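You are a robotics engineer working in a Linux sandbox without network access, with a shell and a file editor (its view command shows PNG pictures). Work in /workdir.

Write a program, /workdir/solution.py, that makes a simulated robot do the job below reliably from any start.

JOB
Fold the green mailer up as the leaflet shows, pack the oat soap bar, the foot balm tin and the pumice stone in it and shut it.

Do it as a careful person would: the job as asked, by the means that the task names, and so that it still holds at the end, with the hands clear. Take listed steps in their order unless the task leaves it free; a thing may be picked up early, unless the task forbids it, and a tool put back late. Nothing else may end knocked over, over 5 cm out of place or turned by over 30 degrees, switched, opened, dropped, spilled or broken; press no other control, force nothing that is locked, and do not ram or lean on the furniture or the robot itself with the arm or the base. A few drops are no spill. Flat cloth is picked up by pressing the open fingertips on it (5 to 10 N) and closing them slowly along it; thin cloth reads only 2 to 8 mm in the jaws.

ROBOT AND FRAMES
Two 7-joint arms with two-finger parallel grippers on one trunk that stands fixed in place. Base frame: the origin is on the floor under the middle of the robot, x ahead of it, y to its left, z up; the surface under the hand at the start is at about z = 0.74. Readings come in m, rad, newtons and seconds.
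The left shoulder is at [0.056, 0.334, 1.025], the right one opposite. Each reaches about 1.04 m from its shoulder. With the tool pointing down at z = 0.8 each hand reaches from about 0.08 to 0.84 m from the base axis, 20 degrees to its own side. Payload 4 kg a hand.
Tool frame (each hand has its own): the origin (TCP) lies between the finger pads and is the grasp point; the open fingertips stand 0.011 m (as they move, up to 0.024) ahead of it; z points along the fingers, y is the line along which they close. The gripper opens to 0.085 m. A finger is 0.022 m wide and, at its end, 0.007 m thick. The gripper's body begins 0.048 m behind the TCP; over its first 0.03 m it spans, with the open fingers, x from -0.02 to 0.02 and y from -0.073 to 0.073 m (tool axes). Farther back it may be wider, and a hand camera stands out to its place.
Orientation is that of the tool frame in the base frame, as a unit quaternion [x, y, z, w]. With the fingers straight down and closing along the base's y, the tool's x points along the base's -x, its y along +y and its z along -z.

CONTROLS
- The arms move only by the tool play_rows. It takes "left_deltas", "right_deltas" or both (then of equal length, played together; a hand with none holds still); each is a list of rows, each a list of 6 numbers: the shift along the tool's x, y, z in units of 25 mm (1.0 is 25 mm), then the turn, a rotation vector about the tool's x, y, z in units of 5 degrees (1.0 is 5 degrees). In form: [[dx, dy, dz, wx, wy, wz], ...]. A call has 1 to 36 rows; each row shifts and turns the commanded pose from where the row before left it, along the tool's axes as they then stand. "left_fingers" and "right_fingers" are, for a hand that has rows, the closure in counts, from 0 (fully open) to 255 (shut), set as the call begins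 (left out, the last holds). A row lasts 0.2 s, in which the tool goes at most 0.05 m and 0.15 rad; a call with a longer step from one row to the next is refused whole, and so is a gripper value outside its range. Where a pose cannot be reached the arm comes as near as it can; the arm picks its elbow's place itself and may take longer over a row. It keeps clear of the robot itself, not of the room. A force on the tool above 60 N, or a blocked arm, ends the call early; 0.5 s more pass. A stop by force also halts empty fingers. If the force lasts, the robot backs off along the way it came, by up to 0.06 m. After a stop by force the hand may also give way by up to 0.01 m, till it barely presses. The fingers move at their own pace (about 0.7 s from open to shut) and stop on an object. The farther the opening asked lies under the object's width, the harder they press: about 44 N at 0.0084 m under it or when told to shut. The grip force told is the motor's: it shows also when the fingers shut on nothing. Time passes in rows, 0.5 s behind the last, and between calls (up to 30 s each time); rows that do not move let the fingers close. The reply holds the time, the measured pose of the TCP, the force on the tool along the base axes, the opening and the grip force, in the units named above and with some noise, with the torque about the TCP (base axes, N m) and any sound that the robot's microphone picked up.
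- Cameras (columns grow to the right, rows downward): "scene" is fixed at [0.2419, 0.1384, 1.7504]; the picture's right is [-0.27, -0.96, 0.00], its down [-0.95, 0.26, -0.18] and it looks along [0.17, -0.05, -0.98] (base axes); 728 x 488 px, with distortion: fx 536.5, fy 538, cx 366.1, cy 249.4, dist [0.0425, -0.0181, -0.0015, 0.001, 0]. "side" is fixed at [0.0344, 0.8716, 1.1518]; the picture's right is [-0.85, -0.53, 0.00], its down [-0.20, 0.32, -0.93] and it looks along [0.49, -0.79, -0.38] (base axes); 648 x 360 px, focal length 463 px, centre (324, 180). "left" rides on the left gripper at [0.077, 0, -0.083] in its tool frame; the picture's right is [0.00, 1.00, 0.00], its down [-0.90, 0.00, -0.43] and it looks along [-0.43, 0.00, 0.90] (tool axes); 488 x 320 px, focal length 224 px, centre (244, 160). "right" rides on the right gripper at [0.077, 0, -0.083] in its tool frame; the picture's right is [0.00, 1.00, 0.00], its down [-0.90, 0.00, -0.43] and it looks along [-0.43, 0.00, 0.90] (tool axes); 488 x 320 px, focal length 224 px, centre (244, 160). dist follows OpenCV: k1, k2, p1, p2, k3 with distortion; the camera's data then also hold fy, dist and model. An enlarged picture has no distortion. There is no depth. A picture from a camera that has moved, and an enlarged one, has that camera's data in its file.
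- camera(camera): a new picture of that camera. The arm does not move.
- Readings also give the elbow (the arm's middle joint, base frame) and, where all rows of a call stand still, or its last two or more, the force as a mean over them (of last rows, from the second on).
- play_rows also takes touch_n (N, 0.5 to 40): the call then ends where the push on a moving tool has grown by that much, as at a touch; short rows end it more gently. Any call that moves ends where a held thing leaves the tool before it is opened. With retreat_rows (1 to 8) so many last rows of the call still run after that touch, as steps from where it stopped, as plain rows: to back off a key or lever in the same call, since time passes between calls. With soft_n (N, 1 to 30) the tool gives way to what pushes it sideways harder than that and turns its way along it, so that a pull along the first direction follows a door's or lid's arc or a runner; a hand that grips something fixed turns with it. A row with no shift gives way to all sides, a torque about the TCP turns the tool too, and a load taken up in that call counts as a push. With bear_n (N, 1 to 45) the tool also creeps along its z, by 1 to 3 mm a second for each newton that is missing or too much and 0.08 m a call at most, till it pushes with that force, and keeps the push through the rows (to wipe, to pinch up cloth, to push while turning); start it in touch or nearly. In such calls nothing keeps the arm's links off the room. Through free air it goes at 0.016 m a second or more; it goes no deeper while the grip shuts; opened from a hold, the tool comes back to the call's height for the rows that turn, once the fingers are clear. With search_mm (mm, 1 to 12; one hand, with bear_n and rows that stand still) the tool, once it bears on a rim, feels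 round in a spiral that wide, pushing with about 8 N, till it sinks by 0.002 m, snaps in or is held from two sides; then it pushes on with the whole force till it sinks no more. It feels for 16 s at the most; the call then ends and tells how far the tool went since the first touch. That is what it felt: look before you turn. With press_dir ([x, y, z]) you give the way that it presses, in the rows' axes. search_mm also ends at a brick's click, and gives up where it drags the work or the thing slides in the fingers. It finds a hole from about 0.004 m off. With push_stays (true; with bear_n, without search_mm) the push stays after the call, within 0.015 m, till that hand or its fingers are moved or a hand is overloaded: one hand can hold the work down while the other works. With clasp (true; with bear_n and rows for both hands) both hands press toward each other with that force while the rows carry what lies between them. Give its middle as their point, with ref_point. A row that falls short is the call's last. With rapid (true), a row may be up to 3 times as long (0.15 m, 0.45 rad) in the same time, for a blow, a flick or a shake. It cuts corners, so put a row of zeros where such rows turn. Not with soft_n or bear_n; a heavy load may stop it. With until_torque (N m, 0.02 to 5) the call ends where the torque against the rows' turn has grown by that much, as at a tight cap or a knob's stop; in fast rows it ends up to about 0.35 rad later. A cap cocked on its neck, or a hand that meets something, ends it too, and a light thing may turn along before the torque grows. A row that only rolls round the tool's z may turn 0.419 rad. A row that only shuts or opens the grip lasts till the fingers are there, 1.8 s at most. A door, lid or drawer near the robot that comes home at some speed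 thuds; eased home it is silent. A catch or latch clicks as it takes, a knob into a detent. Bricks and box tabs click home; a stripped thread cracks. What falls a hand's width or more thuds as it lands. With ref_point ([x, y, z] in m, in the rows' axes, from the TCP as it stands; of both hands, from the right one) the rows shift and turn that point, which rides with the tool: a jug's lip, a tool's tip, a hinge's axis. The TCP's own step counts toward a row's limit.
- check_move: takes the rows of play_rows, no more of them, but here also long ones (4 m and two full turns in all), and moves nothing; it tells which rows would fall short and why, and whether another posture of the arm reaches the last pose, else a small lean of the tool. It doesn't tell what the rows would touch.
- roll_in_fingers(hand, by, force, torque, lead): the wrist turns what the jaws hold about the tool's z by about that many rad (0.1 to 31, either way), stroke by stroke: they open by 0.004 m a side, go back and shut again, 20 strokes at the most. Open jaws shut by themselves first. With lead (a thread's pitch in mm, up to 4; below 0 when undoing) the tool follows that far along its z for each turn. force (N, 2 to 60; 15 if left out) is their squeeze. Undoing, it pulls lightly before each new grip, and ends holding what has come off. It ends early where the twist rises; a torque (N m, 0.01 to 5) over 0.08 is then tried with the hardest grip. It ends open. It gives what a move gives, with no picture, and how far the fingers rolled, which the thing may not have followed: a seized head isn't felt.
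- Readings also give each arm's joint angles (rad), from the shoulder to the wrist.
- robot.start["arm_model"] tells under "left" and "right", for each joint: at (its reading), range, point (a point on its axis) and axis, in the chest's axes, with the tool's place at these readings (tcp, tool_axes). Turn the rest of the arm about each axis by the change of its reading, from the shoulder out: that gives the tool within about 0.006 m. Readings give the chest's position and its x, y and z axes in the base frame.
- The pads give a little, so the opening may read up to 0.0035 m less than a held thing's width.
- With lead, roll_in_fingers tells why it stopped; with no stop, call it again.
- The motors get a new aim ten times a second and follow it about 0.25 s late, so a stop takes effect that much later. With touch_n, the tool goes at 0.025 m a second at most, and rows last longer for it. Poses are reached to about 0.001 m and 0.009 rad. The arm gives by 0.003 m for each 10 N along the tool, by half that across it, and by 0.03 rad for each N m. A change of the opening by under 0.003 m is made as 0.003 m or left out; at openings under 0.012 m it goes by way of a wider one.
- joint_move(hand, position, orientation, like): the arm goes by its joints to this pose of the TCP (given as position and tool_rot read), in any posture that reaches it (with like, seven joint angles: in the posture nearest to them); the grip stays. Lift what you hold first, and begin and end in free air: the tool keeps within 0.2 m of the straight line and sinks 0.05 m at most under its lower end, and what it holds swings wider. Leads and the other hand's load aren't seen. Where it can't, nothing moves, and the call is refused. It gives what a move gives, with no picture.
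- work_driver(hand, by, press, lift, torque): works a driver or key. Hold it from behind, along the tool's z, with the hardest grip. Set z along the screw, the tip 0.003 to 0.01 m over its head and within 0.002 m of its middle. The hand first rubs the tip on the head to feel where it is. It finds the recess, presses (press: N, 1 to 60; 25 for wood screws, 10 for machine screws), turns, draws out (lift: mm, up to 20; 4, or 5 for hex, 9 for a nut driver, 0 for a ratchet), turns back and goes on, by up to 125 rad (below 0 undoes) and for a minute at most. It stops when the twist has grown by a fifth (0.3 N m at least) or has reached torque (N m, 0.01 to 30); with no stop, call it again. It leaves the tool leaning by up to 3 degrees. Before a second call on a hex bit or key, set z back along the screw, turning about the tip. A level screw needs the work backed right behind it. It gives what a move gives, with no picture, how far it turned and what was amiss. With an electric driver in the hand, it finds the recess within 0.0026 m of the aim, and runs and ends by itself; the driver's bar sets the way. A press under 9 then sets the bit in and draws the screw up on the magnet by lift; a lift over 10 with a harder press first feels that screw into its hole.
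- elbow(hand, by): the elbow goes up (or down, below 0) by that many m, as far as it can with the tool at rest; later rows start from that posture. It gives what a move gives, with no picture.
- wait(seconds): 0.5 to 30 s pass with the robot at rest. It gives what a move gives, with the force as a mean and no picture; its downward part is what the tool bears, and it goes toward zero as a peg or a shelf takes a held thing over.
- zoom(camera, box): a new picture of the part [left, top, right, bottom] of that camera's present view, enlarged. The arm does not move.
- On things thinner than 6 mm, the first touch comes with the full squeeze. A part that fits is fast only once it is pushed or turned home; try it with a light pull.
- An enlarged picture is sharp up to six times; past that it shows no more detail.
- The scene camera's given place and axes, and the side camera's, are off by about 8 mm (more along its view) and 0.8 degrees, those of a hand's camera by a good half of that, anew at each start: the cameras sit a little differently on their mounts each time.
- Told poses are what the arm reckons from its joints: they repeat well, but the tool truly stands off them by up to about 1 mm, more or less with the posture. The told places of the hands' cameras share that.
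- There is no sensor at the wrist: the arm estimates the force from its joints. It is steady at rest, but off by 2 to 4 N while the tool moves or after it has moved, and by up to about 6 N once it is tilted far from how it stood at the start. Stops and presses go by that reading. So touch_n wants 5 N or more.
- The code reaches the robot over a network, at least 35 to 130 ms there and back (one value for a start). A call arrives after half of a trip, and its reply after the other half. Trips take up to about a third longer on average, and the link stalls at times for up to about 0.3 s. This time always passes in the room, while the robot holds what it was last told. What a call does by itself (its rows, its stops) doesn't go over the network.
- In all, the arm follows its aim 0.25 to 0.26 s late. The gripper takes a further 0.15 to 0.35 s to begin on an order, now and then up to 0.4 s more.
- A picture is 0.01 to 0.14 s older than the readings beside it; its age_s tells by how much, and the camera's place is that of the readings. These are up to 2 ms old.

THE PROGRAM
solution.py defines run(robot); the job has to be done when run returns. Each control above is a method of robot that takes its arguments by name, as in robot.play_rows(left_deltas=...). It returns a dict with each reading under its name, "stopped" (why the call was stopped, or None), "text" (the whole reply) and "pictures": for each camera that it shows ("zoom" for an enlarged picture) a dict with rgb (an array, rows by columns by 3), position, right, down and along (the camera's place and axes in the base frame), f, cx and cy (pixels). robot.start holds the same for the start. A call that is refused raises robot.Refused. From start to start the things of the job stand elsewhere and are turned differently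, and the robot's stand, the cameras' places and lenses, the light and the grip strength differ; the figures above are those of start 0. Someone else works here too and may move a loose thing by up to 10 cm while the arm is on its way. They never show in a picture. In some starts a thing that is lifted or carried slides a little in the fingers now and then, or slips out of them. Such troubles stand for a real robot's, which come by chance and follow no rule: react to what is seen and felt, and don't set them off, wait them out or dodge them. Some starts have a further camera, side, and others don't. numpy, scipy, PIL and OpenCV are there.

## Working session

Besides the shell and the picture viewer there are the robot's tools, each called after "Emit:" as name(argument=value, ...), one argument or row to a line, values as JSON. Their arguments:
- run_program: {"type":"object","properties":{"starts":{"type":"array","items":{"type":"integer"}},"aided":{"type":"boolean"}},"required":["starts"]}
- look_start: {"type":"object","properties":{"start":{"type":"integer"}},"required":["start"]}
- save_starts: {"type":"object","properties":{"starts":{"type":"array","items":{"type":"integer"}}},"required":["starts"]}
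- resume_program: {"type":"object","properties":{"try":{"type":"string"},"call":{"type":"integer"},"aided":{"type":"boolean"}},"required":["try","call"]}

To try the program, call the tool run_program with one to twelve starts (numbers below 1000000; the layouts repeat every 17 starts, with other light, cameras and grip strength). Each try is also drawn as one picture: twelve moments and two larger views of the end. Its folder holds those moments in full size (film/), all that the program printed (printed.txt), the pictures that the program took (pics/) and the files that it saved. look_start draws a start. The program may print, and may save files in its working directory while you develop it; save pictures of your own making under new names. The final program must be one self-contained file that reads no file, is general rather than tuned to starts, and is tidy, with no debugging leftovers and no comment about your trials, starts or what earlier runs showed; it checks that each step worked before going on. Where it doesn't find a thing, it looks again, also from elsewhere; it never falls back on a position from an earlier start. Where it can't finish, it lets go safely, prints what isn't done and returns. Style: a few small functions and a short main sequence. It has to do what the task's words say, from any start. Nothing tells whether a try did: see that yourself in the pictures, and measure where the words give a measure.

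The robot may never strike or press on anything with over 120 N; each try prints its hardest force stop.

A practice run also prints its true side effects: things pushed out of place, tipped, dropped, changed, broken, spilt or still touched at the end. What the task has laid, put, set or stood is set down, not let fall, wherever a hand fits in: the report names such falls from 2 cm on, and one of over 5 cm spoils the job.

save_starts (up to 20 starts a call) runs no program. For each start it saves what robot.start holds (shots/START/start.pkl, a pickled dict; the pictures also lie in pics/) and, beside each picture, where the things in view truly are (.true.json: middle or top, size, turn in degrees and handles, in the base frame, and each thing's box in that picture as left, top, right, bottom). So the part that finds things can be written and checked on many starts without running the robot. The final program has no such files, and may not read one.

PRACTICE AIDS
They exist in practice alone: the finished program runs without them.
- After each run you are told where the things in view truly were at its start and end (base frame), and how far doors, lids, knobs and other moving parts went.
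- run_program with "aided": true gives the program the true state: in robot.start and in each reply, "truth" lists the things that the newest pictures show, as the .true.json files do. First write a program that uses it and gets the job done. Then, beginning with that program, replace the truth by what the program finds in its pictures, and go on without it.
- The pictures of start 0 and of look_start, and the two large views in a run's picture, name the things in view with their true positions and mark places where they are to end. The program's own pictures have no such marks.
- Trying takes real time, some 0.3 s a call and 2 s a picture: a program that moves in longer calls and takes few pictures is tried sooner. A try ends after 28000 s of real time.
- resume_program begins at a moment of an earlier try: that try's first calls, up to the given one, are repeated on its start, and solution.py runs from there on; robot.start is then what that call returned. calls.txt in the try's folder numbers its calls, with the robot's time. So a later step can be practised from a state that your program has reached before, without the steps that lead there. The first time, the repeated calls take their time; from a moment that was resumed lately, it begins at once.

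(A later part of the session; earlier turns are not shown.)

```bash
cd /workdir && ls && ls dev src && wc -l src/*.py && cat src/a_model.py src/c_rig.py
```

```text
dev
pics
runs
shots
solution.py
src
start0
dev:
a.png
arm.py
b.png
cal.pkl
cmp.py
drift.py
dry.py
dry2.py
e.py
e1.py
e2.py
e3.py
e4.py
e5.py
e6.py
e7.py
e8.py
e9.py
ed.py
geo.py
joints.py
jp.py
last.sh
layer.py
lg.sh
lib0.py
lib1.py
lib2.py
load.py
log.pkl
lq.sh
m1.png
m2.png
maps.png
maps.py
mk.py
model.py
mont.py
opt.py
ov.py
pol.py
q.pkl
reach.py
rect.png
rect.py
refind.py
relook.py
s1.py
s2.py
s3.py
s4.py
sol029.py
sol036.py
sum.py
swivel.py
swsearch.py
t1.py
t2.py
t3.py
tables.pkl
x.py

src:
a_model.py
b_see.py
c_rig.py
d_fold.py
e_pack.py
  118 src/a_model.py
  295 src/b_see.py
  166 src/c_rig.py
  311 src/d_fold.py
  274 src/e_pack.py
 1164 total
"""Fold a roll-end mailer, pack three things in it and shut it.

Lengths are in mm and angles in degrees. The box frame lies on the table under the middle of the
mailer's floor: x runs to the right wall, y towards the lid, z up. Sides are -1 (left) and +1 (right).
"""
import re
from collections import defaultdict

import cv2
import numpy as np
from scipy.spatial.transform import Rotation

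LEFT, RIGHT = -1, 1
HAND = {LEFT: 'left', RIGHT: 'right'}
TABLE = 740.0
DOWN = np.diag([-1.0, 1.0, -1.0])
TIP = np.array([0, 0, 24.2])


class Failed(Exception):
    """A step did not work; the message tells what is left undone."""


# ---------------------------------------------------------------- geometry

def sin(a):
    return np.sin(np.radians(a))


def cos(a):
    return np.cos(np.radians(a))


def rot(axis, angle):
    c, s = cos(angle), sin(angle)
    return np.array({'x': [[1, 0, 0], [0, c, -s], [0, s, c]],
                     'y': [[c, 0, s], [0, 1, 0], [-s, 0, c]],
                     'z': [[c, -s, 0], [s, c, 0], [0, 0, 1]]}[axis])


def aim(spin, front=0, right=0):
    """Fingers down and spun about the vertical, the wrist then leaning to the front and to the right."""
    return rot('x', front) @ rot('y', right) @ rot('z', spin) @ DOWN


def reach(gap):
    """How far the fingertips stand ahead of the TCP at this opening."""
    return np.sqrt(57.5 ** 2 - (gap / 2 - 5.5) ** 2) - 33


def mirrored(half):
    return half + [(-x, y) for x, y in half[::-1]]


def panels():
    """Each panel of the blank: (parent, axis of its crease, the crease's offset, outline when flat)."""
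    notch = [(11 * sin(a), -112 + 11 * cos(a)) for a in (15, 45, 70, 90)]
    corner = [(50.3 + 22 * cos(a), 246.5 + 22 * sin(a)) for a in (0, 22, 45, 68, 90)]
    table = {'floor': (None, 'x', 0, mirrored([(88.3, -54.1), (88.3, 54.1)])),
             'front': ('floor', 'x', -54.1, mirrored(notch + [(85, -112), (85, -54.1)])),
             'back': ('floor', 'x', 54.1, mirrored([(85, 54.1), (85, 112)])),
             'lid': ('back', 'x', 112, mirrored([(77.2, 112), (77.2, 216.8)])),
             'tuck': ('lid', 'x', 216.8, mirrored([(72.3, 216.8)] + corner))}
    ear = [(85, 57), (131, 57), (134.5, 61), (134.5, 94), (110, 108.5), (85, 110)]
    wing = [(77.2, 114), (86, 116), (97, 122), (110, 136), (125.5, 158), (125.5, 192.5), (77.2, 210)]
    inner = [(153, 51), (208.8, 48.3), (208.8, 38), (210.3, 37), (210.3, 20), (208.8, 19)]
    for s in HAND:
        for name, parent, outline in (
                ('front ear', 'front', [(x, -y) for x, y in ear]), ('back ear', 'back', ear), ('wing', 'lid', wing),
                ('outer', 'floor', [(88.3, -55.3), (146.2, -55.3), (146.2, 55.3), (88.3, 55.3)]),
                ('top', ('outer', s), [(146.2, -51.3), (153, -51.3), (153, 51.3), (146.2, 51.3)]),
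                ('inner', ('top', s), inner + [(x, -y) for x, y in inner[::-1]])):
            table[name, s] = (parent, 'y', s * outline[0][0], [(s * x, y) for x, y in outline])
    return table


def rim_samples(spacing=7):
    """Places along every edge of the panels: the edge's two corners and the share of the way between them."""
    samples, first = [], 0
    for *_, outline in PANELS.values():
        for i in range(len(outline)):
            j = (i + 1) % len(outline)
            count = int(round(np.linalg.norm(np.subtract(outline[i], outline[j])) / spacing))
            samples += [(first + i, first + j, [(k + 0.5) / count]) for k in range(count)]
        first += len(outline)
    return map(np.array, zip(*samples))


PANELS = panels()
RIM_FROM, RIM_TO, RIM_SHARE = rim_samples()


def box_frame(state):
    return np.array([state['x'], state['y'], TABLE]), rot('z', state['yaw'])


def slabs(state):
    """The mid-plane outline and the normal of each panel in the base frame, for a state that holds the
    mailer's x, y and yaw and the angle of each crease."""
    frames, found = {None: box_frame(state)}, []
    for name, (parent, axis, offset, outline) in PANELS.items():
        origin, R = frames[parent]
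        pivot = np.array([0, offset, 1.5] if axis == 'x' else [offset, 0, 1.5])
        fold = rot(axis, state[name] * np.sign(offset) * (1 if axis == 'x' else -1))
        origin, R = frames[name] = origin + R @ (pivot - fold @ pivot), R @ fold
        found.append((np.array(outline) @ R[:, :2].T + origin + 1.5 * R[:, 2], R[:, 2]))
    return found


def gripper_hulls(gap):
    """Corner points of convex pieces that enclose a gripper, in its tool frame."""
    def block(x0, x1, y0, y1, z0, z1):
        return [(x, y, z) for x in (x0, x1) for y in (y0, y1) for z in (z0, z1)]
    y, z = gap / 2, reach(gap)
    joint = block(-18, 18, y, y + 32, z - 54, z - 37)
    finger = [block(-11, 11, y, y + 13, z - 40, z), joint + block(-18, 18, 6, 66, -88, -68)]
    body = [block(-62, 40, -42, 42, -135, -85) + block(-20, 20, -35, 35, -70, -63), block(-45, 45, -45, 45, -330, -135)]
    return [np.array(h) * (1, s, 1) for h in finger for s in (-1, 1)] + [np.array(h) for h in body]


# ---------------------------------------------------------------- moving the hands

def pose(place, R, point=TIP):
    """The tool pose that puts a point of the tool at a place."""
    return np.array(place, float) - R @ point, R


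def spin_and_lean(side, R):
    """A tool's turn about the vertical, within that wrist's own range, and its lean as a rotation vector."""
    axis = np.cross([0, 0, -1], R[:, 2])
    lean = axis / max(np.linalg.norm(axis), 1e-9) * np.arctan2(np.linalg.norm(axis), -R[2, 2])
    upright = Rotation.from_rotvec(-lean).as_matrix() @ R @ DOWN
    least = -60 if side == LEFT else -270
    return (np.degrees(np.arctan2(upright[1, 0], upright[0, 0])) - least) % 360 + least, lean


def fine_path(side, poses, step, turn):
    """The poses after the first, filled in so that none is more than a step and a turn from the one before."""
    path = []
    for (p0, R0), (p1, R1) in zip(poses, poses[1:]):
        (spin0, lean0), (spin1, lean1) = spin_and_lean(side, R0), spin_and_lean(side, R1)
        angle = np.hypot(spin1 - spin0, np.degrees(np.linalg.norm(lean1 - lean0)))
        count = max(1, int(np.ceil(max(np.linalg.norm(p1 - p0) / step, angle / turn) - 1e-3)))
        while True:
            shares = np.arange(count + 1) / count
            turns = [Rotation.from_rotvec(lean0 + t * (lean1 - lean0)).as_matrix() @ aim(spin0 + t * (spin1 - spin0)) for t in shares]
            if max(Rotation.from_matrix(a.T @ b).magnitude() for a, b in zip(turns, turns[1:])) < 0.145:
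                break
            count += 1
        path += [(p0 + t * (p1 - p0), R) for t, R in zip(shares[1:], turns[1:])]
    return path


def rows(poses):
    return [np.r_[R0.T @ (p1 - p0) / 25, Rotation.from_matrix(R0.T @ R1).as_rotvec(degrees=True) / 5].tolist()
            for (p0, R0), (p1, R1) in zip(poses, poses[1:])]


class Rig:
    """The two hands, moved by poses in the box frame, and what is known about the mailer."""

    def __init__(self, robot):
        self.robot, self.reply = robot, robot.start
        self.goal = {side: measured(self.reply, side) for side in HAND}
        self.state = defaultdict(float)
        self.springy = set()
        self.table, self.clicks, self.latched = None, 0, set()

    def local(self, p, R):
        origin, B = box_frame(self.state)
        return B.T @ (p - origin), B.T @ R

    def world(self, p, R):
        origin, B = box_frame(self.state)
        return origin + B @ p, B @ R

    def shifted(self, side, x, y, z):
        p, R = self.local(*self.goal[side])
        return p + (x, y, z), R

    def gap(self, side):
        return 1000 * self.reply[HAND[side] + '_finger_gap']

    def posture(self, side, target):
        """Goes to a pose with the elbow out and the wrist in the middle of its range."""
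        p, R = self.world(*target)
        spin = np.radians(spin_and_lean(side, R)[0])
        like = [-0.7, 1.2, -1.5, 2.1, 1.25, 1.35, 1.77 - spin] if side == LEFT else [0.5, 1.2, -1.2, 1.3, 1.1, 1.35, 1.57 + spin]
        self.reply = self.robot.joint_move(hand=HAND[side], position=(p / 1000).tolist(), like=[float(q) for q in like],
                                           orientation=Rotation.from_matrix(R).as_quat().tolist())
        if self.reply['stopped']:
            self.goal[side] = measured(self.reply, side)
            raise Failed(self.reply['stopped'])
        self.goal[side] = p, R

    def set_elbow(self, side, swivel=76):
        """Swings an elbow that has drifted back to so many degrees outward from straight up."""
        shoulder, (p, R) = np.array([56, -334 * side, 1025]), measured(self.reply, side)
        outward = side * np.cross(p - 310 * R[:, 2] - shoulder, (0, 0, 1))
        upward = side * np.cross(outward, p - 310 * R[:, 2] - shoulder)
        outward, upward = outward / np.linalg.norm(outward), upward / np.linalg.norm(upward)
        out, up = np.array([outward, upward]) @ (1000 * np.array(self.reply[HAND[side] + '_elbow']) - shoulder)
        if out > 0 and abs(np.degrees(np.arctan2(out, up)) - swivel) > 8:
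            self.reply = self.robot.elbow(hand=HAND[side], by=(np.hypot(out, up) * cos(swivel) - up) * upward[2] / 1000)

    def move(self, ways, gaps=None, step=44, turn=8, still=0, **options):
        """Plays the hands' ways together. The openings are set as the move begins."""
        gaps = gaps or {}
        paths = {side: fine_path(side, [self.goal[side]] + ([self.world(*p) for p in ways.get(side, [])] or [self.goal[side]]), step, turn)
                 for side in {*ways, *gaps}}
        count = max(map(len, paths.values())) + still
        paths = {side: path + path[-1:] * (count - len(path)) for side, path in paths.items()}
        fingers = {HAND[side] + '_fingers': round(255 * (1 - gap / 85)) for side, gap in gaps.items()}
        return self.play(paths, fingers, options)

    def play(self, paths, fingers, options, hitches=0):
        """Returns False if the move ended at a touch that was asked for."""
        deltas = {HAND[side] + '_deltas': rows([self.goal[side]] + path[:36]) for side, path in paths.items()}
        self.reply = self.robot.play_rows(**deltas, **fingers, **options)
        self.clicks += ''.join(re.findall('heard:.*', self.reply['text'])).count('click')
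        stopped = self.reply['stopped'] or ''
        if stopped or 'out of reach' in self.reply['text']:
            self.goal.update({side: measured(self.reply, side) for side in HAND if side in paths or HAND[side] in stopped})
            if 'touch_n' in options and 'as was asked' in self.reply['text']:
                return False
            if not stopped and all(np.linalg.norm(path[-1][0] - self.goal[side][0]) < 2 + 3 * hitches for side, path in paths.items()):
                return True
            if hitches > 1 or stopped and 'left the tool' not in self.reply['text']:
                raise Failed(stopped or 'a pose is out of reach')
            row = re.search(r'stopped in row (\d+)', self.reply['text'])
            rest = {side: path[int(row[1]) - 1 if row else min(len(path), 36) - 1:] for side, path in paths.items()}
            paths = {side: fine_path(side, [self.goal[side]] + path, 45, 8.3) for side, path in rest.items()}
            count = max(map(len, paths.values()))
            return self.play({side: p[:1] * (count - len(p)) + p for side, p in paths.items()}, {}, options, hitches + 1)
        self.goal.update({side: path[:36][-1] for side, path in paths.items()})
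        rest = {side: path[36:] for side, path in paths.items() if len(path) > 36}
        return self.play(rest, {}, options, hitches) if rest else True

    def go(self, side, way=(), gap=None, **options):
        return self.move({side: way}, None if gap is None else {side: gap}, **options)

    def views(self, sides=HAND):
        return [View(side, self.robot.camera(camera=HAND[side])['pictures'][HAND[side]], self.reply, self.state) for side in sides]

    def settle(self, angles):
        """Notes creases that are held at known angles from now on."""
        self.state.update(angles)
        self.springy -= set(angles)

    def look(self, expected=None, sides=HAND):
        """Finds the mailer's place and its free creases' angles anew; expected gives those that were just moved."""
        expected, views = expected or {}, self.views(sides)
        self.springy |= set(expected)
        spread = {'x': 10, 'y': 10, 'yaw': 4, **{name: 15 if name in expected else 5 for name in self.springy}}
        guesses = [defaultdict(float, {**self.state, **angles}) for angles in ([expected, {}] if expected else [{}])]
        state, share = min((fit(views, guess, spread) for guess in guesses), key=lambda found: clash(views, found[0]))
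        if share < 0.6:
            state, share = min((fit(views, guess, spread) for guess in likely_places(views, guesses[0])),
                               key=lambda found: clash(views, found[0]))
        if share < 0.4:
            raise Failed('the mailer is not seen as it should be')
        self.state = state
        return views

    def arrive(self, ways, gaps=None, swivel=76):
        """Moves, looks, and follows the mailer if it is not where it was thought to be."""
        self.move(ways, gaps)
        for side in ways:
            self.set_elbow(side, swivel)
        self.look()
        for _ in range(3):
            if all(np.linalg.norm(self.world(*way[-1])[0] - self.goal[side][0]) < 10 for side, way in ways.items()):
                break
            self.move({side: way[-1:] for side, way in ways.items()})
            self.look()

    def let_go(self):
        """Frees whatever the hands hold and draws them back and up."""
        self.move({}, {side: min(self.gap(side) + 14, 85) for side in HAND}, still=2)
        ways = {}
        for side in HAND:
            p, R = self.local(*self.goal[side])
            ways[side] = [(p - 60 * R[:, 2], R), (p - 60 * R[:, 2] + (0, 0, max(0, 160 - p[2])), R)]
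        self.move(ways, step=20)
```

```bash
cd /workdir && cat src/e_pack.py
```

```text
# ---------------------------------------------------------------- packing

def at_lid(side, x, height, depth, point, tilt=20, yaw=0, angle=0):
    """A hand that comes from its side: a point of it at x, so high up the lid and so deep in front of it."""
    lid = rot('x', angle)
    R = lid @ rot('z', side * yaw) @ aim(90 - 90 * side, 0, side * (90 - tilt))
    return pose((0, 54.1, 59.4) + lid @ (side * x, -depth, height), R, point)


def hold_lid(rig):
    """The left hand holds the box by its upright lid."""
    rig.arrive({LEFT: [pose((-170, -20, 110), aim(120, 15, -20)), at_lid(LEFT, 150, 65, 0, TIP)]}, {LEFT: 36})
    rig.go(LEFT, [at_lid(LEFT, 64, 65, 0, TIP)])
    rig.go(LEFT, gap=0, still=4)
    if rig.gap(LEFT) < 1.2:
        raise Failed('the lid is not in the fingers')


def floor_under(rig, place):
    """How high over the table a thing lies there: on the tray, in the box or on the table itself."""
    x, y, _ = rig.local(np.r_[place[:2], TABLE], DOWN)[0]
    return 3 if abs(x) < 85 and abs(y) < 55 else 4 * (rig.table.to_tray[tuple(cells(place))] == 0)


def locate(rig, name, last):
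    """Looks for a thing where it was last seen, then from other places and farther afield."""
    box = np.array([rig.state['x'], rig.state['y']])
    for around, z, spin in ((last, 930, -90), (last, 980, -20), (last, 940, -150), ((last + box) / 2, 1000, -90),
                            (box - (40, 0), 1000, 0), (last, 1050, -60)):
        x, y = around[:2] + rot('z', spin)[:2, 0] * 25
        rig.go(RIGHT, [rig.shifted(RIGHT, 0, 0, 20), above(rig, x, y, z, spin)], 85)
        rig.set_elbow(RIGHT)
        found = find_thing(name, rig.views([RIGHT]), rig.state, around, 240, 4)
        if found is not None:
            return found
    raise Failed(f'the {name} is not found')


def lower(rig, way):
    """Lowers the right hand gently; False if it meets something on the way."""
    return rig.go(RIGHT, way, step=15, touch_n=10) or rig.go(RIGHT, way[-1:], step=15, touch_n=10)


def pick(rig, name, depth, lean, last):
    """Grips a thing so deep below its top, across its width; returns the place it is taken from."""
    width, height = THINGS[name][:2]

    def grip(up, back=0):
        spin = (place[2] + 160) % 180 - 160 if lean else -90
        R = rot('z', spin - 90) @ aim(90, lean)
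        z = TABLE + floor_under(rig, place) + height - depth + up
        return rig.local(*pose((*place[:2], z), R, (back, 0, reach(width))))

    place = locate(rig, name, last)
    for _ in range(7):
        rig.go(RIGHT, [grip(85, 40)], 85)
        seen = find_thing(name, rig.views([RIGHT]), rig.state, place, 150, floor_under(rig, place))
        before, place = place, locate(rig, name, place[:2]) if seen is None else seen
        if np.linalg.norm(place[:2] - before[:2]) > 15:
            continue
        rig.go(RIGHT, [grip(85), grip(40)], width + 18, still=1)
        if lower(rig, [grip(0)]):
            rig.go(RIGHT, gap=width - 5, still=4)
        if holds(rig, name):
            rig.go(RIGHT, [grip(35)], step=20)
            if holds(rig, name):
                return place[:2]
        rig.go(RIGHT, gap=width + 18, still=2)
        rig.go(RIGHT, [grip(60)])
    raise Failed(f'the {name} cannot be picked up')


def holds(rig, name):
    return abs(rig.gap(RIGHT) - THINGS[name][0] + 0.5) < 3 and rig.reply['right_gripper_force'] > 5


def put_in(rig, name, x, y, depth, lean):
    """Carries a thing to that place on the box's floor and sets it down; False if it is lost on the way."""
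    width, height = THINGS[name][:2]
    R = aim(90, lean) if lean else aim(0)

    def at(dx, dy, up):
        return pose((x + dx, y + dy, 3 + height - depth + up), R, (0, 0, reach(width)))

    rig.go(RIGHT, [at(190 - x, -15, 40), at(150 - x, -10, 80)])
    if holds(rig, name):
        rig.go(RIGHT, [at(0, -5 * bool(lean), 80)])
    if not holds(rig, name):
        return False
    lower(rig, [at(0, 0, 50), at(0, 0, 0 if lean else 1)])
    rig.go(RIGHT, gap=width + 4, still=3)
    rig.go(RIGHT, [rig.shifted(RIGHT, 0, -4, 30 if lean else 80)], step=15)
    return True


def push_aside(rig, side, width, lean):
    """The shut fingers push a bar from the middle of the floor to just short of a side wall."""
    def behind(edge, z):
        return pose((side * (edge - width - 11.5), 3, z), aim(90, lean))

    rig.go(RIGHT, [behind(19 + width / 2, 34)], 0, still=2)
    rig.go(RIGHT, [behind(19 + width / 2, 10), behind(74.5 - 1.5 * side, 10)], step=12, still=2)
    rig.go(RIGHT, [behind(64, 10), behind(64, 60)], step=20)


def lies_at(rig, x, y):
    """Whether something covers the box's floor round that place."""
    rig.go(RIGHT, [pose((0, -5, 105), aim(90, 14))], 0)
    view = rig.look()[-1]
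    patch = np.array([[rig.world(np.array([x + i, y + j, 0]), DOWN)[0] for i in range(-12, 13, 2)] for j in range(0, 13, 2)])
    return np.nanmean(table_map([view], rig.state, lambda v: v.green, patch[..., 0], patch[..., 1], 24)) < 0.3


def pack(rig):
    """The two bars go to the side walls, leaving room for the lid's wings; the tin goes between them."""
    for name, side in ('pumice stone', LEFT), ('oat soap bar', RIGHT), ('foot balm tin', 0):
        width, last = THINGS[name][0], rig.table.tray
        x, y, depth, lean = (22 * side, 3, 17, 14) if side else (-2, -14, 10, 0)
        for _ in range(4):
            last = pick(rig, name, depth, lean, last)
            if put_in(rig, name, x, y, depth, lean):
                break
        else:
            raise Failed(f'the {name} keeps slipping out')
        if side:
            push_aside(rig, side, width, lean)
        if not lies_at(rig, 52 * side, y):
            raise Failed(f'the {name} is not seen in its place in the box')


# ---------------------------------------------------------------- shutting the lid

WEDGE = {RIGHT: (65, 16), LEFT: (57, 14)}
SLANT = aim(90, 18, 30)


def at_wing(side, x, depth, gap, height=84, angle=0):
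    """The front finger's pad at x and so deep in front of the lid, the other finger behind the lid."""
    return at_lid(side, x, height, depth, (11, -side * gap / 2, reach(gap)), 12, 6, angle)


def wedge(side, angle=0):
    """The jaws hold the lid and its folded wing between them."""
    x, gap = WEDGE[side]
    return at_wing(side, x, gap - 1.8, gap, angle=angle)


def fold_wing(rig, side):
    rig.go(side, [at_wing(side, 150, -24, 36)], 36)
    rig.set_elbow(side, 96 + 20 * side)
    rig.go(side, [at_wing(side, 112, -18, 36, 78)])
    round_the_crease = [at_wing(side, 78.7 + 33 * cos(a), 33 * sin(a) - 8, 36, 78) for a in (0, 20, 40, 60, 80)]
    rig.go(side, round_the_crease + [at_wing(side, 76, 26, 36, 80), at_wing(side, WEDGE[side][0], 21, 36)], step=9)
    rig.go(side, [wedge(side)], WEDGE[side][1], still=3)


def on_tuck(lid, angle, radius, off=0, R=SLANT, x=-40):
    """The shut fingertips on the tuck flap's outside, so far from its crease, for those angles of lid and flap."""
    along, normal = rot('x', lid + angle)[:, 2], rot('x', lid + angle)[:, 1]
    crease = np.array([x, 54.1, 59.4]) + 104.8 * rot('x', lid)[:, 2]
    return pose(crease + radius * along + (1.5 + off) * normal, R, corner_on(R, normal))


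def on_lid(angle, off=0):
    lid = rot('x', angle)
    return pose((-10, 54.1, 59.4) + lid @ (0, 1.5 + off, 92), SLANT, corner_on(SLANT, (0, 0, 1)))


def bend_tuck(rig):
    R = aim(0, 10, 15)
    flap = lambda angle, off=0: on_tuck(0, angle, 38, off, R, 0)
    rig.go(RIGHT, [rig.shifted(RIGHT, 0, -10, 90), pose((0, 30, 250), R), pose((0, 80, 245), R), flap(0, 20)], 0)
    rig.go(RIGHT, [flap(angle) for angle in range(0, 121, 15)], step=12)
    rig.go(RIGHT, [flap(90), flap(65), flap(58, 10), pose((60, 0, 240), R)], step=20)
    rig.go(RIGHT, [pose((170, 30, 200), aim(0, 0, 50))])
    rig.set_elbow(RIGHT, 70)
    rig.look({'tuck': 58})
    if rig.state['tuck'] < 35:
        raise Failed('the tuck flap is not bent')


def fold_wings(rig):
    """Each wing is folded while the other hand holds the lid; both hands end wedging their wing to the lid."""
    flap = rot('x', rig.state['tuck'] - 6)

    def at_tuck(x):
        return pose((x, 54.1, 164.2) + flap @ (0, 0, 18 + x / 5), flap @ aim(0, 0, 78))

    fold_wing(rig, RIGHT)
    rig.go(RIGHT, [at_wing(RIGHT, 72, 20, 26)], 26, still=1)
    rig.go(RIGHT, [at_wing(RIGHT, 120, 20, 26)], step=15)
    rig.go(RIGHT, [at_tuck(120)], 32)
    rig.look({('wing', RIGHT): 65})
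    if rig.state['wing', RIGHT] < 12:
        raise Failed('the right wing is not folded')
    rig.settle({('wing', RIGHT): 62})
    rig.go(RIGHT, [at_tuck(42)], step=25)
    rig.go(RIGHT, gap=0, still=4)
    if rig.gap(RIGHT) < 1.2:
        raise Failed('the tuck flap is not in the fingers')
    rig.go(LEFT, gap=36, still=2)
    rig.go(LEFT, [at_lid(LEFT, 150, 65, 0, TIP)])
    rig.look()
    fold_wing(rig, LEFT)
    rig.go(RIGHT, gap=26, still=2)
    rig.go(RIGHT, [at_tuck(120), at_wing(RIGHT, 120, 19, 26)])
    rig.set_elbow(RIGHT, 116)
    rig.settle({('wing', LEFT): 145})
    rig.look()
    rig.go(RIGHT, [at_wing(RIGHT, 95, 19, 26)])
    rig.go(RIGHT, [at_wing(RIGHT, 68, 19, 26)], step=8)
    rig.go(RIGHT, [wedge(RIGHT)], 16, still=3)


def tuck_in(rig):
    """The lid is lowered until the wings are inside the walls, then on with the flap pushed behind the front wall."""
    rig.move({side: [wedge(side, angle) for angle in range(5, 51, 5)] for side in HAND})
    rig.go(RIGHT, [at_wing(RIGHT, 68, 17, 24, angle=50)], 24, still=1)
    rig.go(RIGHT, [at_wing(RIGHT, x, 17, 24, angle=50) for x in (84, 100, 140)], step=14)
    rig.go(RIGHT, [pose((135, -55, 170), SLANT)], 0)
    angles = 54, 58, 62, 65, 68
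    for push in 118, 124, 130:
        rig.go(RIGHT, [pose((40, -50, 195), SLANT)])
        rig.set_elbow(RIGHT, 70)
        rig.state.update({'lid': 46, 'tuck': 50, ('wing', RIGHT): 88})
        rig.look()
        rig.go(RIGHT, [on_tuck(50, 45, 38, 25)])
        rig.go(RIGHT, [on_tuck(50, *k) for k in ((55, 38), (70, 37), (85, 35), (100, 32), (push, 28))], step=10)
        rig.move({LEFT: [wedge(LEFT, a) for a in angles], RIGHT: [on_tuck(a, push, 26) for a in angles]})
        rig.go(RIGHT, [on_tuck(68, 105, 26, 12), on_tuck(68, 105, -20, 12), pose((30, -40, 150), SLANT)], step=15)
        rig.state['lid'] = 65
        rig.look({'tuck': 104})
        if rig.state['tuck'] > 82:
            return
        rig.go(LEFT, [wedge(LEFT, a) for a in (62, 56, 50)])
    raise Failed('the tuck flap does not go in')


def shut_lid(rig):
    """The right hand takes the lid over from the left one and presses it home."""
    rig.go(RIGHT, [on_lid(68, 15), on_lid(68)], step=15)
    rig.go(LEFT, [at_wing(LEFT, 60, 13, 24, angle=68)], 24, still=1)
    rig.go(LEFT, [at_wing(LEFT, x, 13, 24, angle=68) for x in (84, 100, 140)], step=14)
    rig.settle({('wing', LEFT): 89, ('wing', RIGHT): 89})
    for last in 93, 95, 97:
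        rig.go(RIGHT, [on_lid(angle) for angle in (72, 76, 80, 84, 88, last)], step=8, still=1)
        rig.go(RIGHT, [on_lid(90, 20)], step=10)
        rig.move({LEFT: [at_wing(LEFT, 200, 13, 24, angle=68)], RIGHT: [pose((30, -60, 150), aim(90, 10, 10))]})
        rig.state.update(lid=75, tuck=98)
        rig.look({'lid': 90, 'tuck': 90})
        if rig.state['lid'] > 85 and rig.state['tuck'] > 80:
            return
    raise Failed('the lid does not stay shut with its flap inside')


STEPS = (survey, square_up, raise_back, raise_front, fold_right_ears, fold_left_ears, stand_walls, roll_left_wall,
         roll_right_wall, finish_box, hold_lid, pack, bend_tuck, fold_wings, tuck_in, shut_lid)


def run(robot):
    rig, undone = Rig(robot), list(STEPS)
    try:
        while undone:
            undone[0](rig)
            undone.pop(0)
        print('The mailer is folded, packed and shut.')
    except (Failed, robot.Refused) as problem:
        print(f'Stopped: {problem}. Not done:', ', '.join(step.__name__.replace('_', ' ') for step in undone))
    try:
        rig.let_go()
    except (Failed, robot.Refused) as problem:
        print(f'The hands are not clear: {problem}')
```

```bash
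cd /workdir && cat src/d_fold.py
```

```text
# ---------------------------------------------------------------- finding the blank and laying it square

def above(rig, x, y, z, spin):
    """A hand that points straight down, given in the base frame."""
    return rig.local(np.array([x, y, z], float), aim(spin))


def survey(rig):
    """Finds the blank, the tray and the leaflet, and calibrates both hand cameras on the blank."""
    rig.posture(LEFT, above(rig, 430, 330, 1060, 0))
    rig.posture(RIGHT, above(rig, 430, -130, 1060, 0))
    cameras = {(side, i): 5 if i < 3 else 0.5 for side in HAND for i in range(6)}
    for shift in 0, 60, -40:
        views = []
        for spin, left, right in (0, 330, -130), (90, 190, -90):
            rig.move({LEFT: [above(rig, 440 + shift, left, 1045, spin)], RIGHT: [above(rig, 440 + shift, right, 1045, -spin)]}, {LEFT: 85, RIGHT: 85})
            views += rig.views()
        rig.state.update(find_blank(views[2:], rig.state))
        x, y, _ = rig.world(np.array([0, 40, 0]), DOWN)[0].clip((380, 100, 0), (480, 230, 0))
        for spin, ahead in (90, 0), (-20, 30):
            rig.move({side: [above(rig, x + ahead, y - 130 * side, 930, -spin * side)] for side in HAND})
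            views += rig.views()
        state, share = fit(views, rig.state, {'x': 30, 'y': 30, 'yaw': 8, **cameras}, (24, 24, 12, 12, 6, 6, 4, 4, 3, 3))
        if share > 0.9:
            rig.state, rig.table = state, Table(views[:4], state)
            return
    raise Failed('the flat blank is not found')


def footprint(angles):
    """Box-frame points along those edges of the mailer that lie near the table."""
    corners = np.vstack([points for points, _ in slabs(defaultdict(float, {**angles, 'x': 0, 'y': 0, 'yaw': 0}))])
    rim = (corners[RIM_FROM] + RIM_SHARE * (corners[RIM_TO] - corners[RIM_FROM]))[::2]
    return rim[rim[:, 2] < TABLE + 30, :2]


def work_places(table):
    """Where to raise the lid and where to fold the rest, with room for the fingers at the edges."""
    x, y = np.meshgrid(np.arange(table.edge + 60, max(410, table.edge + 61), 5), np.arange(215, 400, 5))
    later = np.maximum(table.edge + 145, 445 + 0.4 * (y - 215))
    room = np.minimum(table.room(np.vstack([footprint({}), [(-50, 303), (0, 303)]]), x, y, -90),
                      table.room(np.vstack([footprint({'back': 45}), [(255, -20), (255, 20)]]), later, y, -90))
    best = (2 * y - x + 50 * (5 - room).clip(0)).argmin()
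    return (x.flat[best], y.flat[best]), (later.flat[best], y.flat[best])


def next_place(table, state, goal):
    """The next x, y and yaw on the blank's way to the goal, clear of the tray and the leaflet."""
    outline, steps = footprint(state), np.arange(-150, 151, 10)
    turn = np.clip(-90 - state['yaw'], -26, 26)
    x, y = np.meshgrid(goal[0] + steps, goal[1] + steps)
    cost = np.hypot(x - goal[0], y - goal[1]) + 5 * (table.edge + 25 + 125 * abs(cos(state['yaw'] + turn)) - x).clip(0)
    room = table.room(outline, state['x'], state['y'], state['yaw'])
    for t in 0.25, 0.5, 0.75, 1:
        there = table.room(outline, state['x'] + t * (x - state['x']), state['y'] + t * (y - state['y']), state['yaw'] + t * turn)
        cost += 10 * (min(room + 15 * t, 10 + abs(turn) / 3) - there).clip(0)
    return x.flat[cost.argmin()], y.flat[cost.argmin()], state['yaw'] + turn


def slide(rig, goal):
    """Both hands press on the side walls and slide and turn the blank until its lid points away from the robot."""
    def pressing(side, z, x=None, y=None, yaw=None):
        origin, B = box_frame(rig.state if x is None else {'x': x, 'y': y, 'yaw': yaw})
        R = aim(-30) if side == RIGHT else aim(30)
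        lean = rot('z', -90) @ (rot('x', 12) @ rot('y', 18) if side == RIGHT else rot('y', -8)) @ rot('z', 90)
        return rig.local(*pose(origin + B @ (125 * side, 0, z), lean @ R))

    for _ in range(12):
        rig.arrive({side: [rig.shifted(side, 0, 0, 20), pressing(side, 80)] for side in HAND}, {LEFT: 0, RIGHT: 0})
        start = np.array([rig.state[k] for k in ('x', 'y', 'yaw')])
        if np.linalg.norm(start[:2] - goal) < 8 and abs(start[2] + 90) < 3:
            return
        end = np.array(next_place(rig.table, rig.state, goal))
        way = (end - start) * (1, 1, 1.35)
        count = int(max(abs(way[2]) / 4, np.linalg.norm(way[:2]) / 12)) + 1
        rig.move({side: [pressing(side, 12)] for side in HAND})
        rig.move({side: [pressing(side, -4)] + [pressing(side, -4, *start + way * i / count) for i in range(1, count + 1)] for side in HAND}, step=12)
        rig.state.update(zip(('x', 'y', 'yaw'), end))
    raise Failed('the blank does not come square')


def square_up(rig):
    slide(rig, work_places(rig.table)[0])


# ---------------------------------------------------------------- folding the box

class Crease:
    """Poses of a hand that lifts the panels beyond one crease of the floor with its outer finger."""

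    def __init__(self, turn, offset, length, along, gap, side=0):
        self.turn, self.offset, self.length, self.along, self.gap = rot('z', turn), offset, length, along, gap
        self.flip, self.rolls = side or 1, -side or 1

    def at(self, u, z, lean, roll=0, yaw=0, point=None):
        """u outward from the crease and z up, the wrist leaning outward; by default for the outer pad's corner."""
        point = np.array(point or (9 * self.rolls, -self.gap / 2, reach(self.gap))) * (self.flip, self.flip, 1)
        R = rot('z', yaw * self.rolls) @ aim(0 if self.flip > 0 else 180, lean, roll * self.rolls)
        return pose(self.turn @ (self.along, -self.offset - u, z), self.turn @ R, point)

    def under(self, angle, inset=12, lean=42, roll=15, yaw=0):
        """The pad's corner so far under the free edge of the panels, raised to that angle."""
        radius = self.length - inset
        return self.at(radius * cos(angle), radius * sin(angle) - 1, lean, roll, yaw)

    def beside(self, z):
        return self.at(self.length + 14, z, 42, 15)

    def prop(self):
        return self.at(self.length - 17, 9, 42, 15)


def corner_on(R, normal):
    """The point of the shut fingertips that meets a face with this outward normal."""
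    x, y, _ = np.clip(-4 * R.T @ normal, -1, 1)
    return TIP + (11 * x, 7 * y, 0)


def holding(side, x, y, front, out):
    """The way of a hand that comes from its own side to hold the floor down, and its pose as it presses."""
    R = aim(90 - 150 * side, front, side * out)
    return [pose((x, y, 12), R, TIP + (0, 0, 60)), pose((x, y, 12), R)], pose((x, y, out / 7 - 7), R)


def raise_back(rig):
    """A pad lifts the lid's far edge by friction, rolls its corner under it and swings it well past upright."""
    crease, R = Crease(180, 54, 214.5, 25, 50), aim(0, 33, 20)
    beside = lambda z: crease.at(224.5, z, 4, 0, -5)
    for side in HAND:
        rig.posture(side, pose((150 * side, 0, 200), aim(90 - 90 * side)))
    for inset in 4, 6, 8, 5:
        rig.arrive({LEFT: [beside(70)], RIGHT: [rig.shifted(RIGHT, 0, 0, 15), pose((20, -42, 60), R)]}, {LEFT: 50}, 55)
        rig.move({LEFT: [beside(10)], RIGHT: [pose((20, -42, 12), R)]})
        rig.move({LEFT: [beside(-1.5)], RIGHT: [pose((20, -42, -3), R)]}, step=5)
        rig.look()
        scoop = [crease.under(a, inset, 4, roll, -5) for a, roll in ((0, 0), (0, 0), (2, 0), (4, 10), (7, 24))]
        rig.go(LEFT, scoop + [crease.under(11, 3, 14, 24, 2), crease.under(16, 2, 21, 24, 2)], step=6, turn=5)
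        up = [crease.under(a, a / 12, 18 + a / 5, 24, 2) for a in (24, 30, 36, 42)]
        up += [crease.under(*k) for k in ((48, 6, 28, 22, 2), (54, 14, 30, 15), (60, 22, 30, 8))]
        over = [crease.under(a, 25, 25 - 0.3 * (a - 68), 0) for a in (*range(68, 133, 8), *range(124, 63, -6))]
        rig.go(LEFT, up + over + [crease.under(64, -30, 25, 0)], step=27)
        rig.go(LEFT, [pose((-30, 150, 275), aim(180))])
        rig.look({'back': 55, 'lid': 6, 'tuck': 2})
        if rig.state['back'] > 40:
            return
    raise Failed('the back wall does not rise')


def raise_front(rig):
    """The left hand tips the blank back by its lid, so that the right can get a finger under the front wall."""
    def tipping(angle, R=aim(90, 12, -10)):
        back, lid = rot('x', rig.state['back'] - angle), rot('x', rig.state['back'] + rig.state['lid'] - angle)
        return pose((-20, 54.1, 1.5) + back @ (0, 58, 0) + lid @ (0, 82, 1.5), R, corner_on(R, lid[:, 2]))

    crease = Crease(0, 54, 58, 28, 66)
    way, press = holding(LEFT, -5, 15, 10, 35)
    for _ in range(3):
        slide(rig, work_places(rig.table)[1])
        rig.arrive({LEFT: [pose((-60, 40, 150), aim(100, 10, -10)), tipping(-14)], RIGHT: [crease.beside(70)]}, {RIGHT: 66})
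        rig.move({LEFT: [tipping(-3)], RIGHT: [crease.beside(9)]})
        rig.go(LEFT, [tipping(4), tipping(11)], step=6)
        rig.go(RIGHT, [crease.prop()], step=12)
        rig.go(LEFT, [tipping(4), tipping(-3)], step=6)
        rig.go(LEFT, [tipping(-14), pose((-50, 20, 110), aim(170, 10, -15)), way[0], pose((-5, 15, 20), press[1])])
        rig.go(LEFT, [press], step=5)
        rig.go(RIGHT, [crease.under(a) for a in (30, 42, 55, 68, *range(80, 131, 10), *range(120, 49, -10))] + [crease.under(45, -25)], step=12)
        rig.look({'front': 60})
        if rig.state['front'] > 45:
            return
        rig.move({LEFT: way[::-1], RIGHT: [rig.shifted(RIGHT, 30, 0, 40)]})
    raise Failed('the front wall does not rise')


def fold_ears(rig, side, leave):
    """One hand holds the floor while the other sweeps the two ears of its side inwards."""
    def tip(end, x, y, z, out, front=0):
        return pose((side * x, end * y, z), aim(90 - 90 * side, front * (end > 0), side * out))

    way, press = holding(LEFT, -65, 5, 15, 28) if side == RIGHT else holding(RIGHT, 48, -8, 2, 22)
    rig.move({side: leave[side] + [tip(-1, 150, 102, 40, 38)], -side: leave[-side] + way}, {LEFT: 0, RIGHT: 0})
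    rig.set_elbow(-side)
    rig.go(-side, [press], step=6)
    rig.look()
    for end, ear in (-1, 'front ear'), (1, 'back ear'):
        rig.set_elbow(side)
        at, back = (lambda *k: tip(end, *k)), end > 0
        rig.go(side, [at(160, -20, 80, 30), at(170, 70, 45, 38), at(150, 102, 30, 38)] * back + [at(116, 100, 16, 38)])
        rig.go(side, [at(116, 80, 16, 36), at(114, 60, 18, 32, 8), at(108, 42, 22, 20 + 8 * back, 22), at(92, 30, 24, 10, 24),
                      at(74, 31, 23, 0, 22), at(57, 43 + 4 * back, 22 - 3 * back, 0, 12)], step=10)
        rig.go(side, [at(74, 31, 26, 0, 18), at(92, 24, 30, 10, 20), at(110, 5, 40, 15, 15), at(130, 0, 70, 25, 10)], step=12)
        rig.look({(ear, side): 78})
        if rig.state[ear, side] < 50:
            raise Failed(f'the {HAND[side]} {ear} is not folded in')


def fold_right_ears(rig):
    fold_ears(rig, RIGHT, {RIGHT: [rig.shifted(RIGHT, 30, -10, 10)], LEFT: [rig.shifted(LEFT, 0, 0, 15)]})


def fold_left_ears(rig):
    fold_ears(rig, LEFT, {LEFT: [rig.shifted(LEFT, -30, -10, 50), pose((-160, -40, 90), aim(200, 10, -35))],
                          RIGHT: [pose((110, -5, 110), aim(-30, 10, 22))]})


def at_right_ears(x, back, gap):
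    return pose((x, 11, 14), aim(90, 35), (0, 0, reach(gap) + back))


def stand_walls(rig):
    """The left hand draws the front and back walls upright by their ears; the right pinches its ears together."""
    def jaws(x, y, z, front, gap):
        return pose((x, y, z), aim(180, front, -14), (0, 0, reach(gap)))

    rig.arrive({LEFT: [jaws(-105, 12, 110, -7, 85), jaws(-92, 12, 80, -7, 85)],
                RIGHT: [rig.shifted(RIGHT, 15, -5, 75), pose((125, -45, 110), aim(20, 20, 20)), pose((120, -70, 110), aim(90, 30, 10))]},
               {LEFT: 85, RIGHT: 0})
    rig.go(LEFT, [jaws(-92, 12, 63.5, -7, 85), jaws(-91, -5, 62, -7, 85), jaws(-91, -5, 57, 0, 85)], step=6, turn=4)
    for x, y, z, front, gap in (-90, 0, 54, 4, 62), (-89, 6, 50, 9, 44), (-88, 6, 45, 13, 26), (-87, 7, 39.5, 15, 14):
        rig.go(LEFT, [jaws(x, y, z, front, gap)], gap, still=1)
    rig.look({'front': 89, 'back': 88, **{(ear, s): 86 for ear in ('front ear', 'back ear') for s in HAND}})
    if min(rig.state['front'], rig.state['back']) < 78:
        raise Failed('the front and back walls do not stand upright')
    rig.go(RIGHT, [at_right_ears(88, 75, 28), at_right_ears(88, 50, 28)], 28)
    rig.go(RIGHT, [at_right_ears(88, 0, 28)], step=12)
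    rig.go(RIGHT, [at_right_ears(85, 0, 3)], 0, still=3)


def lift_side(rig, side, leave):
    """The hand that holds the box tips it, so that the other can get under the side wall and bend it up."""
    crease, tip = Crease(90 * side, 88.3, 120.2, 0, 66, side), rot('y', -7 * side)
    for attempt in range(3):
        rig.arrive({side: leave * (attempt == 0) + [crease.beside(70)]}, {side: 66}, 85 - 10 * side)
        p, R = level = rig.local(*rig.goal[-side])
        pivot = np.array([-90 * side, 0, 0])
        rig.move({side: [crease.beside(9)], -side: [(pivot + tip @ (p - pivot), tip @ R)]}, step=20, turn=2.5)
        rig.go(side, [crease.prop()], step=12)
        rig.go(-side, [level], turn=2.5)
        rig.go(side, [crease.under(a, 14) for a in (14, 24, 34, 44, 54, 64, 54, 44, 34, 24)] + [crease.under(20, -25), crease.under(30, -50)], step=20)
        rig.look({('outer', side): 28, ('top', side): 2, ('inner', side): 2})
        if rig.state['outer', side] + rig.state['top', side] / 2 > 15:
            return
    raise Failed(f'the {HAND[side]} wall does not rise')


def roll_side(rig, side):
    """Pushes the side wall upright, rolls its inner half over the ears and pinches it until the tabs click."""
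    crease = Crease(90 * side, 88.3, 120.2, -5 * side, 0, side)

    def pad(u, z, lean, gap):
        return crease.at(u, z, lean, 15, point=(0, gap / 2, reach(gap)))

    rig.go(side, [pad(150, 60, 48, 0), pad(135, 22, 48, 0)], 0)
    rig.go(side, [pad(104, 20, 48, 0)] + [pad(93 * cos(a), 93 * sin(a), 48 - (a - 20) / 3.5, 0) for a in (20, 32, 44, 56, 66)], step=15)
    rig.go(side, [pad(12, 99, 30, 54)], 54, still=1)
    rig.go(side, [pad(*k, 54) for k in ((-11, 104, 27), (-37, 91, 20), (-50, 67, 10), (-51, 48, 4), (-48, 33, 0))], step=10)
    rig.go(side, [pad(-37.5, 23, 0, 41)], 41, still=1)
    rig.go(side, [pad(-24.5, 15, 0, 27)], 27, still=1)
    heard = rig.clicks
    for z in 13, 11, 15, 11, 16, 12:
        for u, gap in (-14.5, 17), (-8.5, 11), (-7.5, 8):
            rig.go(side, [pad(u, z, 0, gap)], gap, still=1)
        if rig.gap(side) < 11.5 and (rig.clicks > heard or z < 13):
            break
    else:
        raise Failed(f'the {HAND[side]} inner wall does not close')
    if rig.clicks > heard:
        rig.latched.add(side)
    rig.settle({('outer', side): 90, ('top', side): 81, ('inner', side): 99, ('front ear', side): 90, ('back ear', side): 90})


def roll_left_wall(rig):
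    lift_side(rig, LEFT, [rig.shifted(LEFT, -12, -12, 50)])
    roll_side(rig, LEFT)


def roll_right_wall(rig):
    rig.go(RIGHT, gap=24, still=2)
    rig.go(RIGHT, [at_right_ears(87, 0, 24), at_right_ears(88, 75, 24)], step=25)
    lift_side(rig, RIGHT, [pose((150, -40, 90), aim(60, 20, 15))])
    roll_side(rig, RIGHT)
    rig.settle({'front': 89, 'back': 90})


def finish_box(rig):
    """Both hands slide the box to where the right one can pack it, then press the wall tops flat."""
    grips = {side: rig.shifted(side, 0, 0, 4) for side in HAND}
    rig.move({side: [grips[side]] for side in HAND}, step=4)
    rig.state.update(y=max(210, rig.state['y'] - 110), yaw=-90)
    rig.move({side: [grips[side]] for side in HAND}, step=12, turn=2)
    rig.move({}, {LEFT: 22, RIGHT: 22}, still=2)
    rig.move({side: [rig.shifted(side, 0, -20, 75)] for side in HAND})
    rig.look()
    for side in RIGHT, LEFT:
        press_top(rig, side)


def press_top(rig, side):
    """Presses a side wall's top flat; its tabs must have clicked by then."""
    top, heard = (lambda z: pose((84 * side, 0, z), aim(90, 15))), rig.clicks
    rig.go(side, [top(80), top(66)], 0)
    for z in 54, 51, 48, 45:
        rig.go(side, [top(z)], step=3, still=2)
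        latched = side in rig.latched or rig.clicks > heard
        if latched and rig.reply[HAND[side] + '_force'][2] > 23:
            break
    rig.go(side, [top(100)])
    if not latched:
        raise Failed(f'the tabs of the {HAND[side]} wall do not click')
    rig.settle({('top', side): 88, ('inner', side): 92})
```

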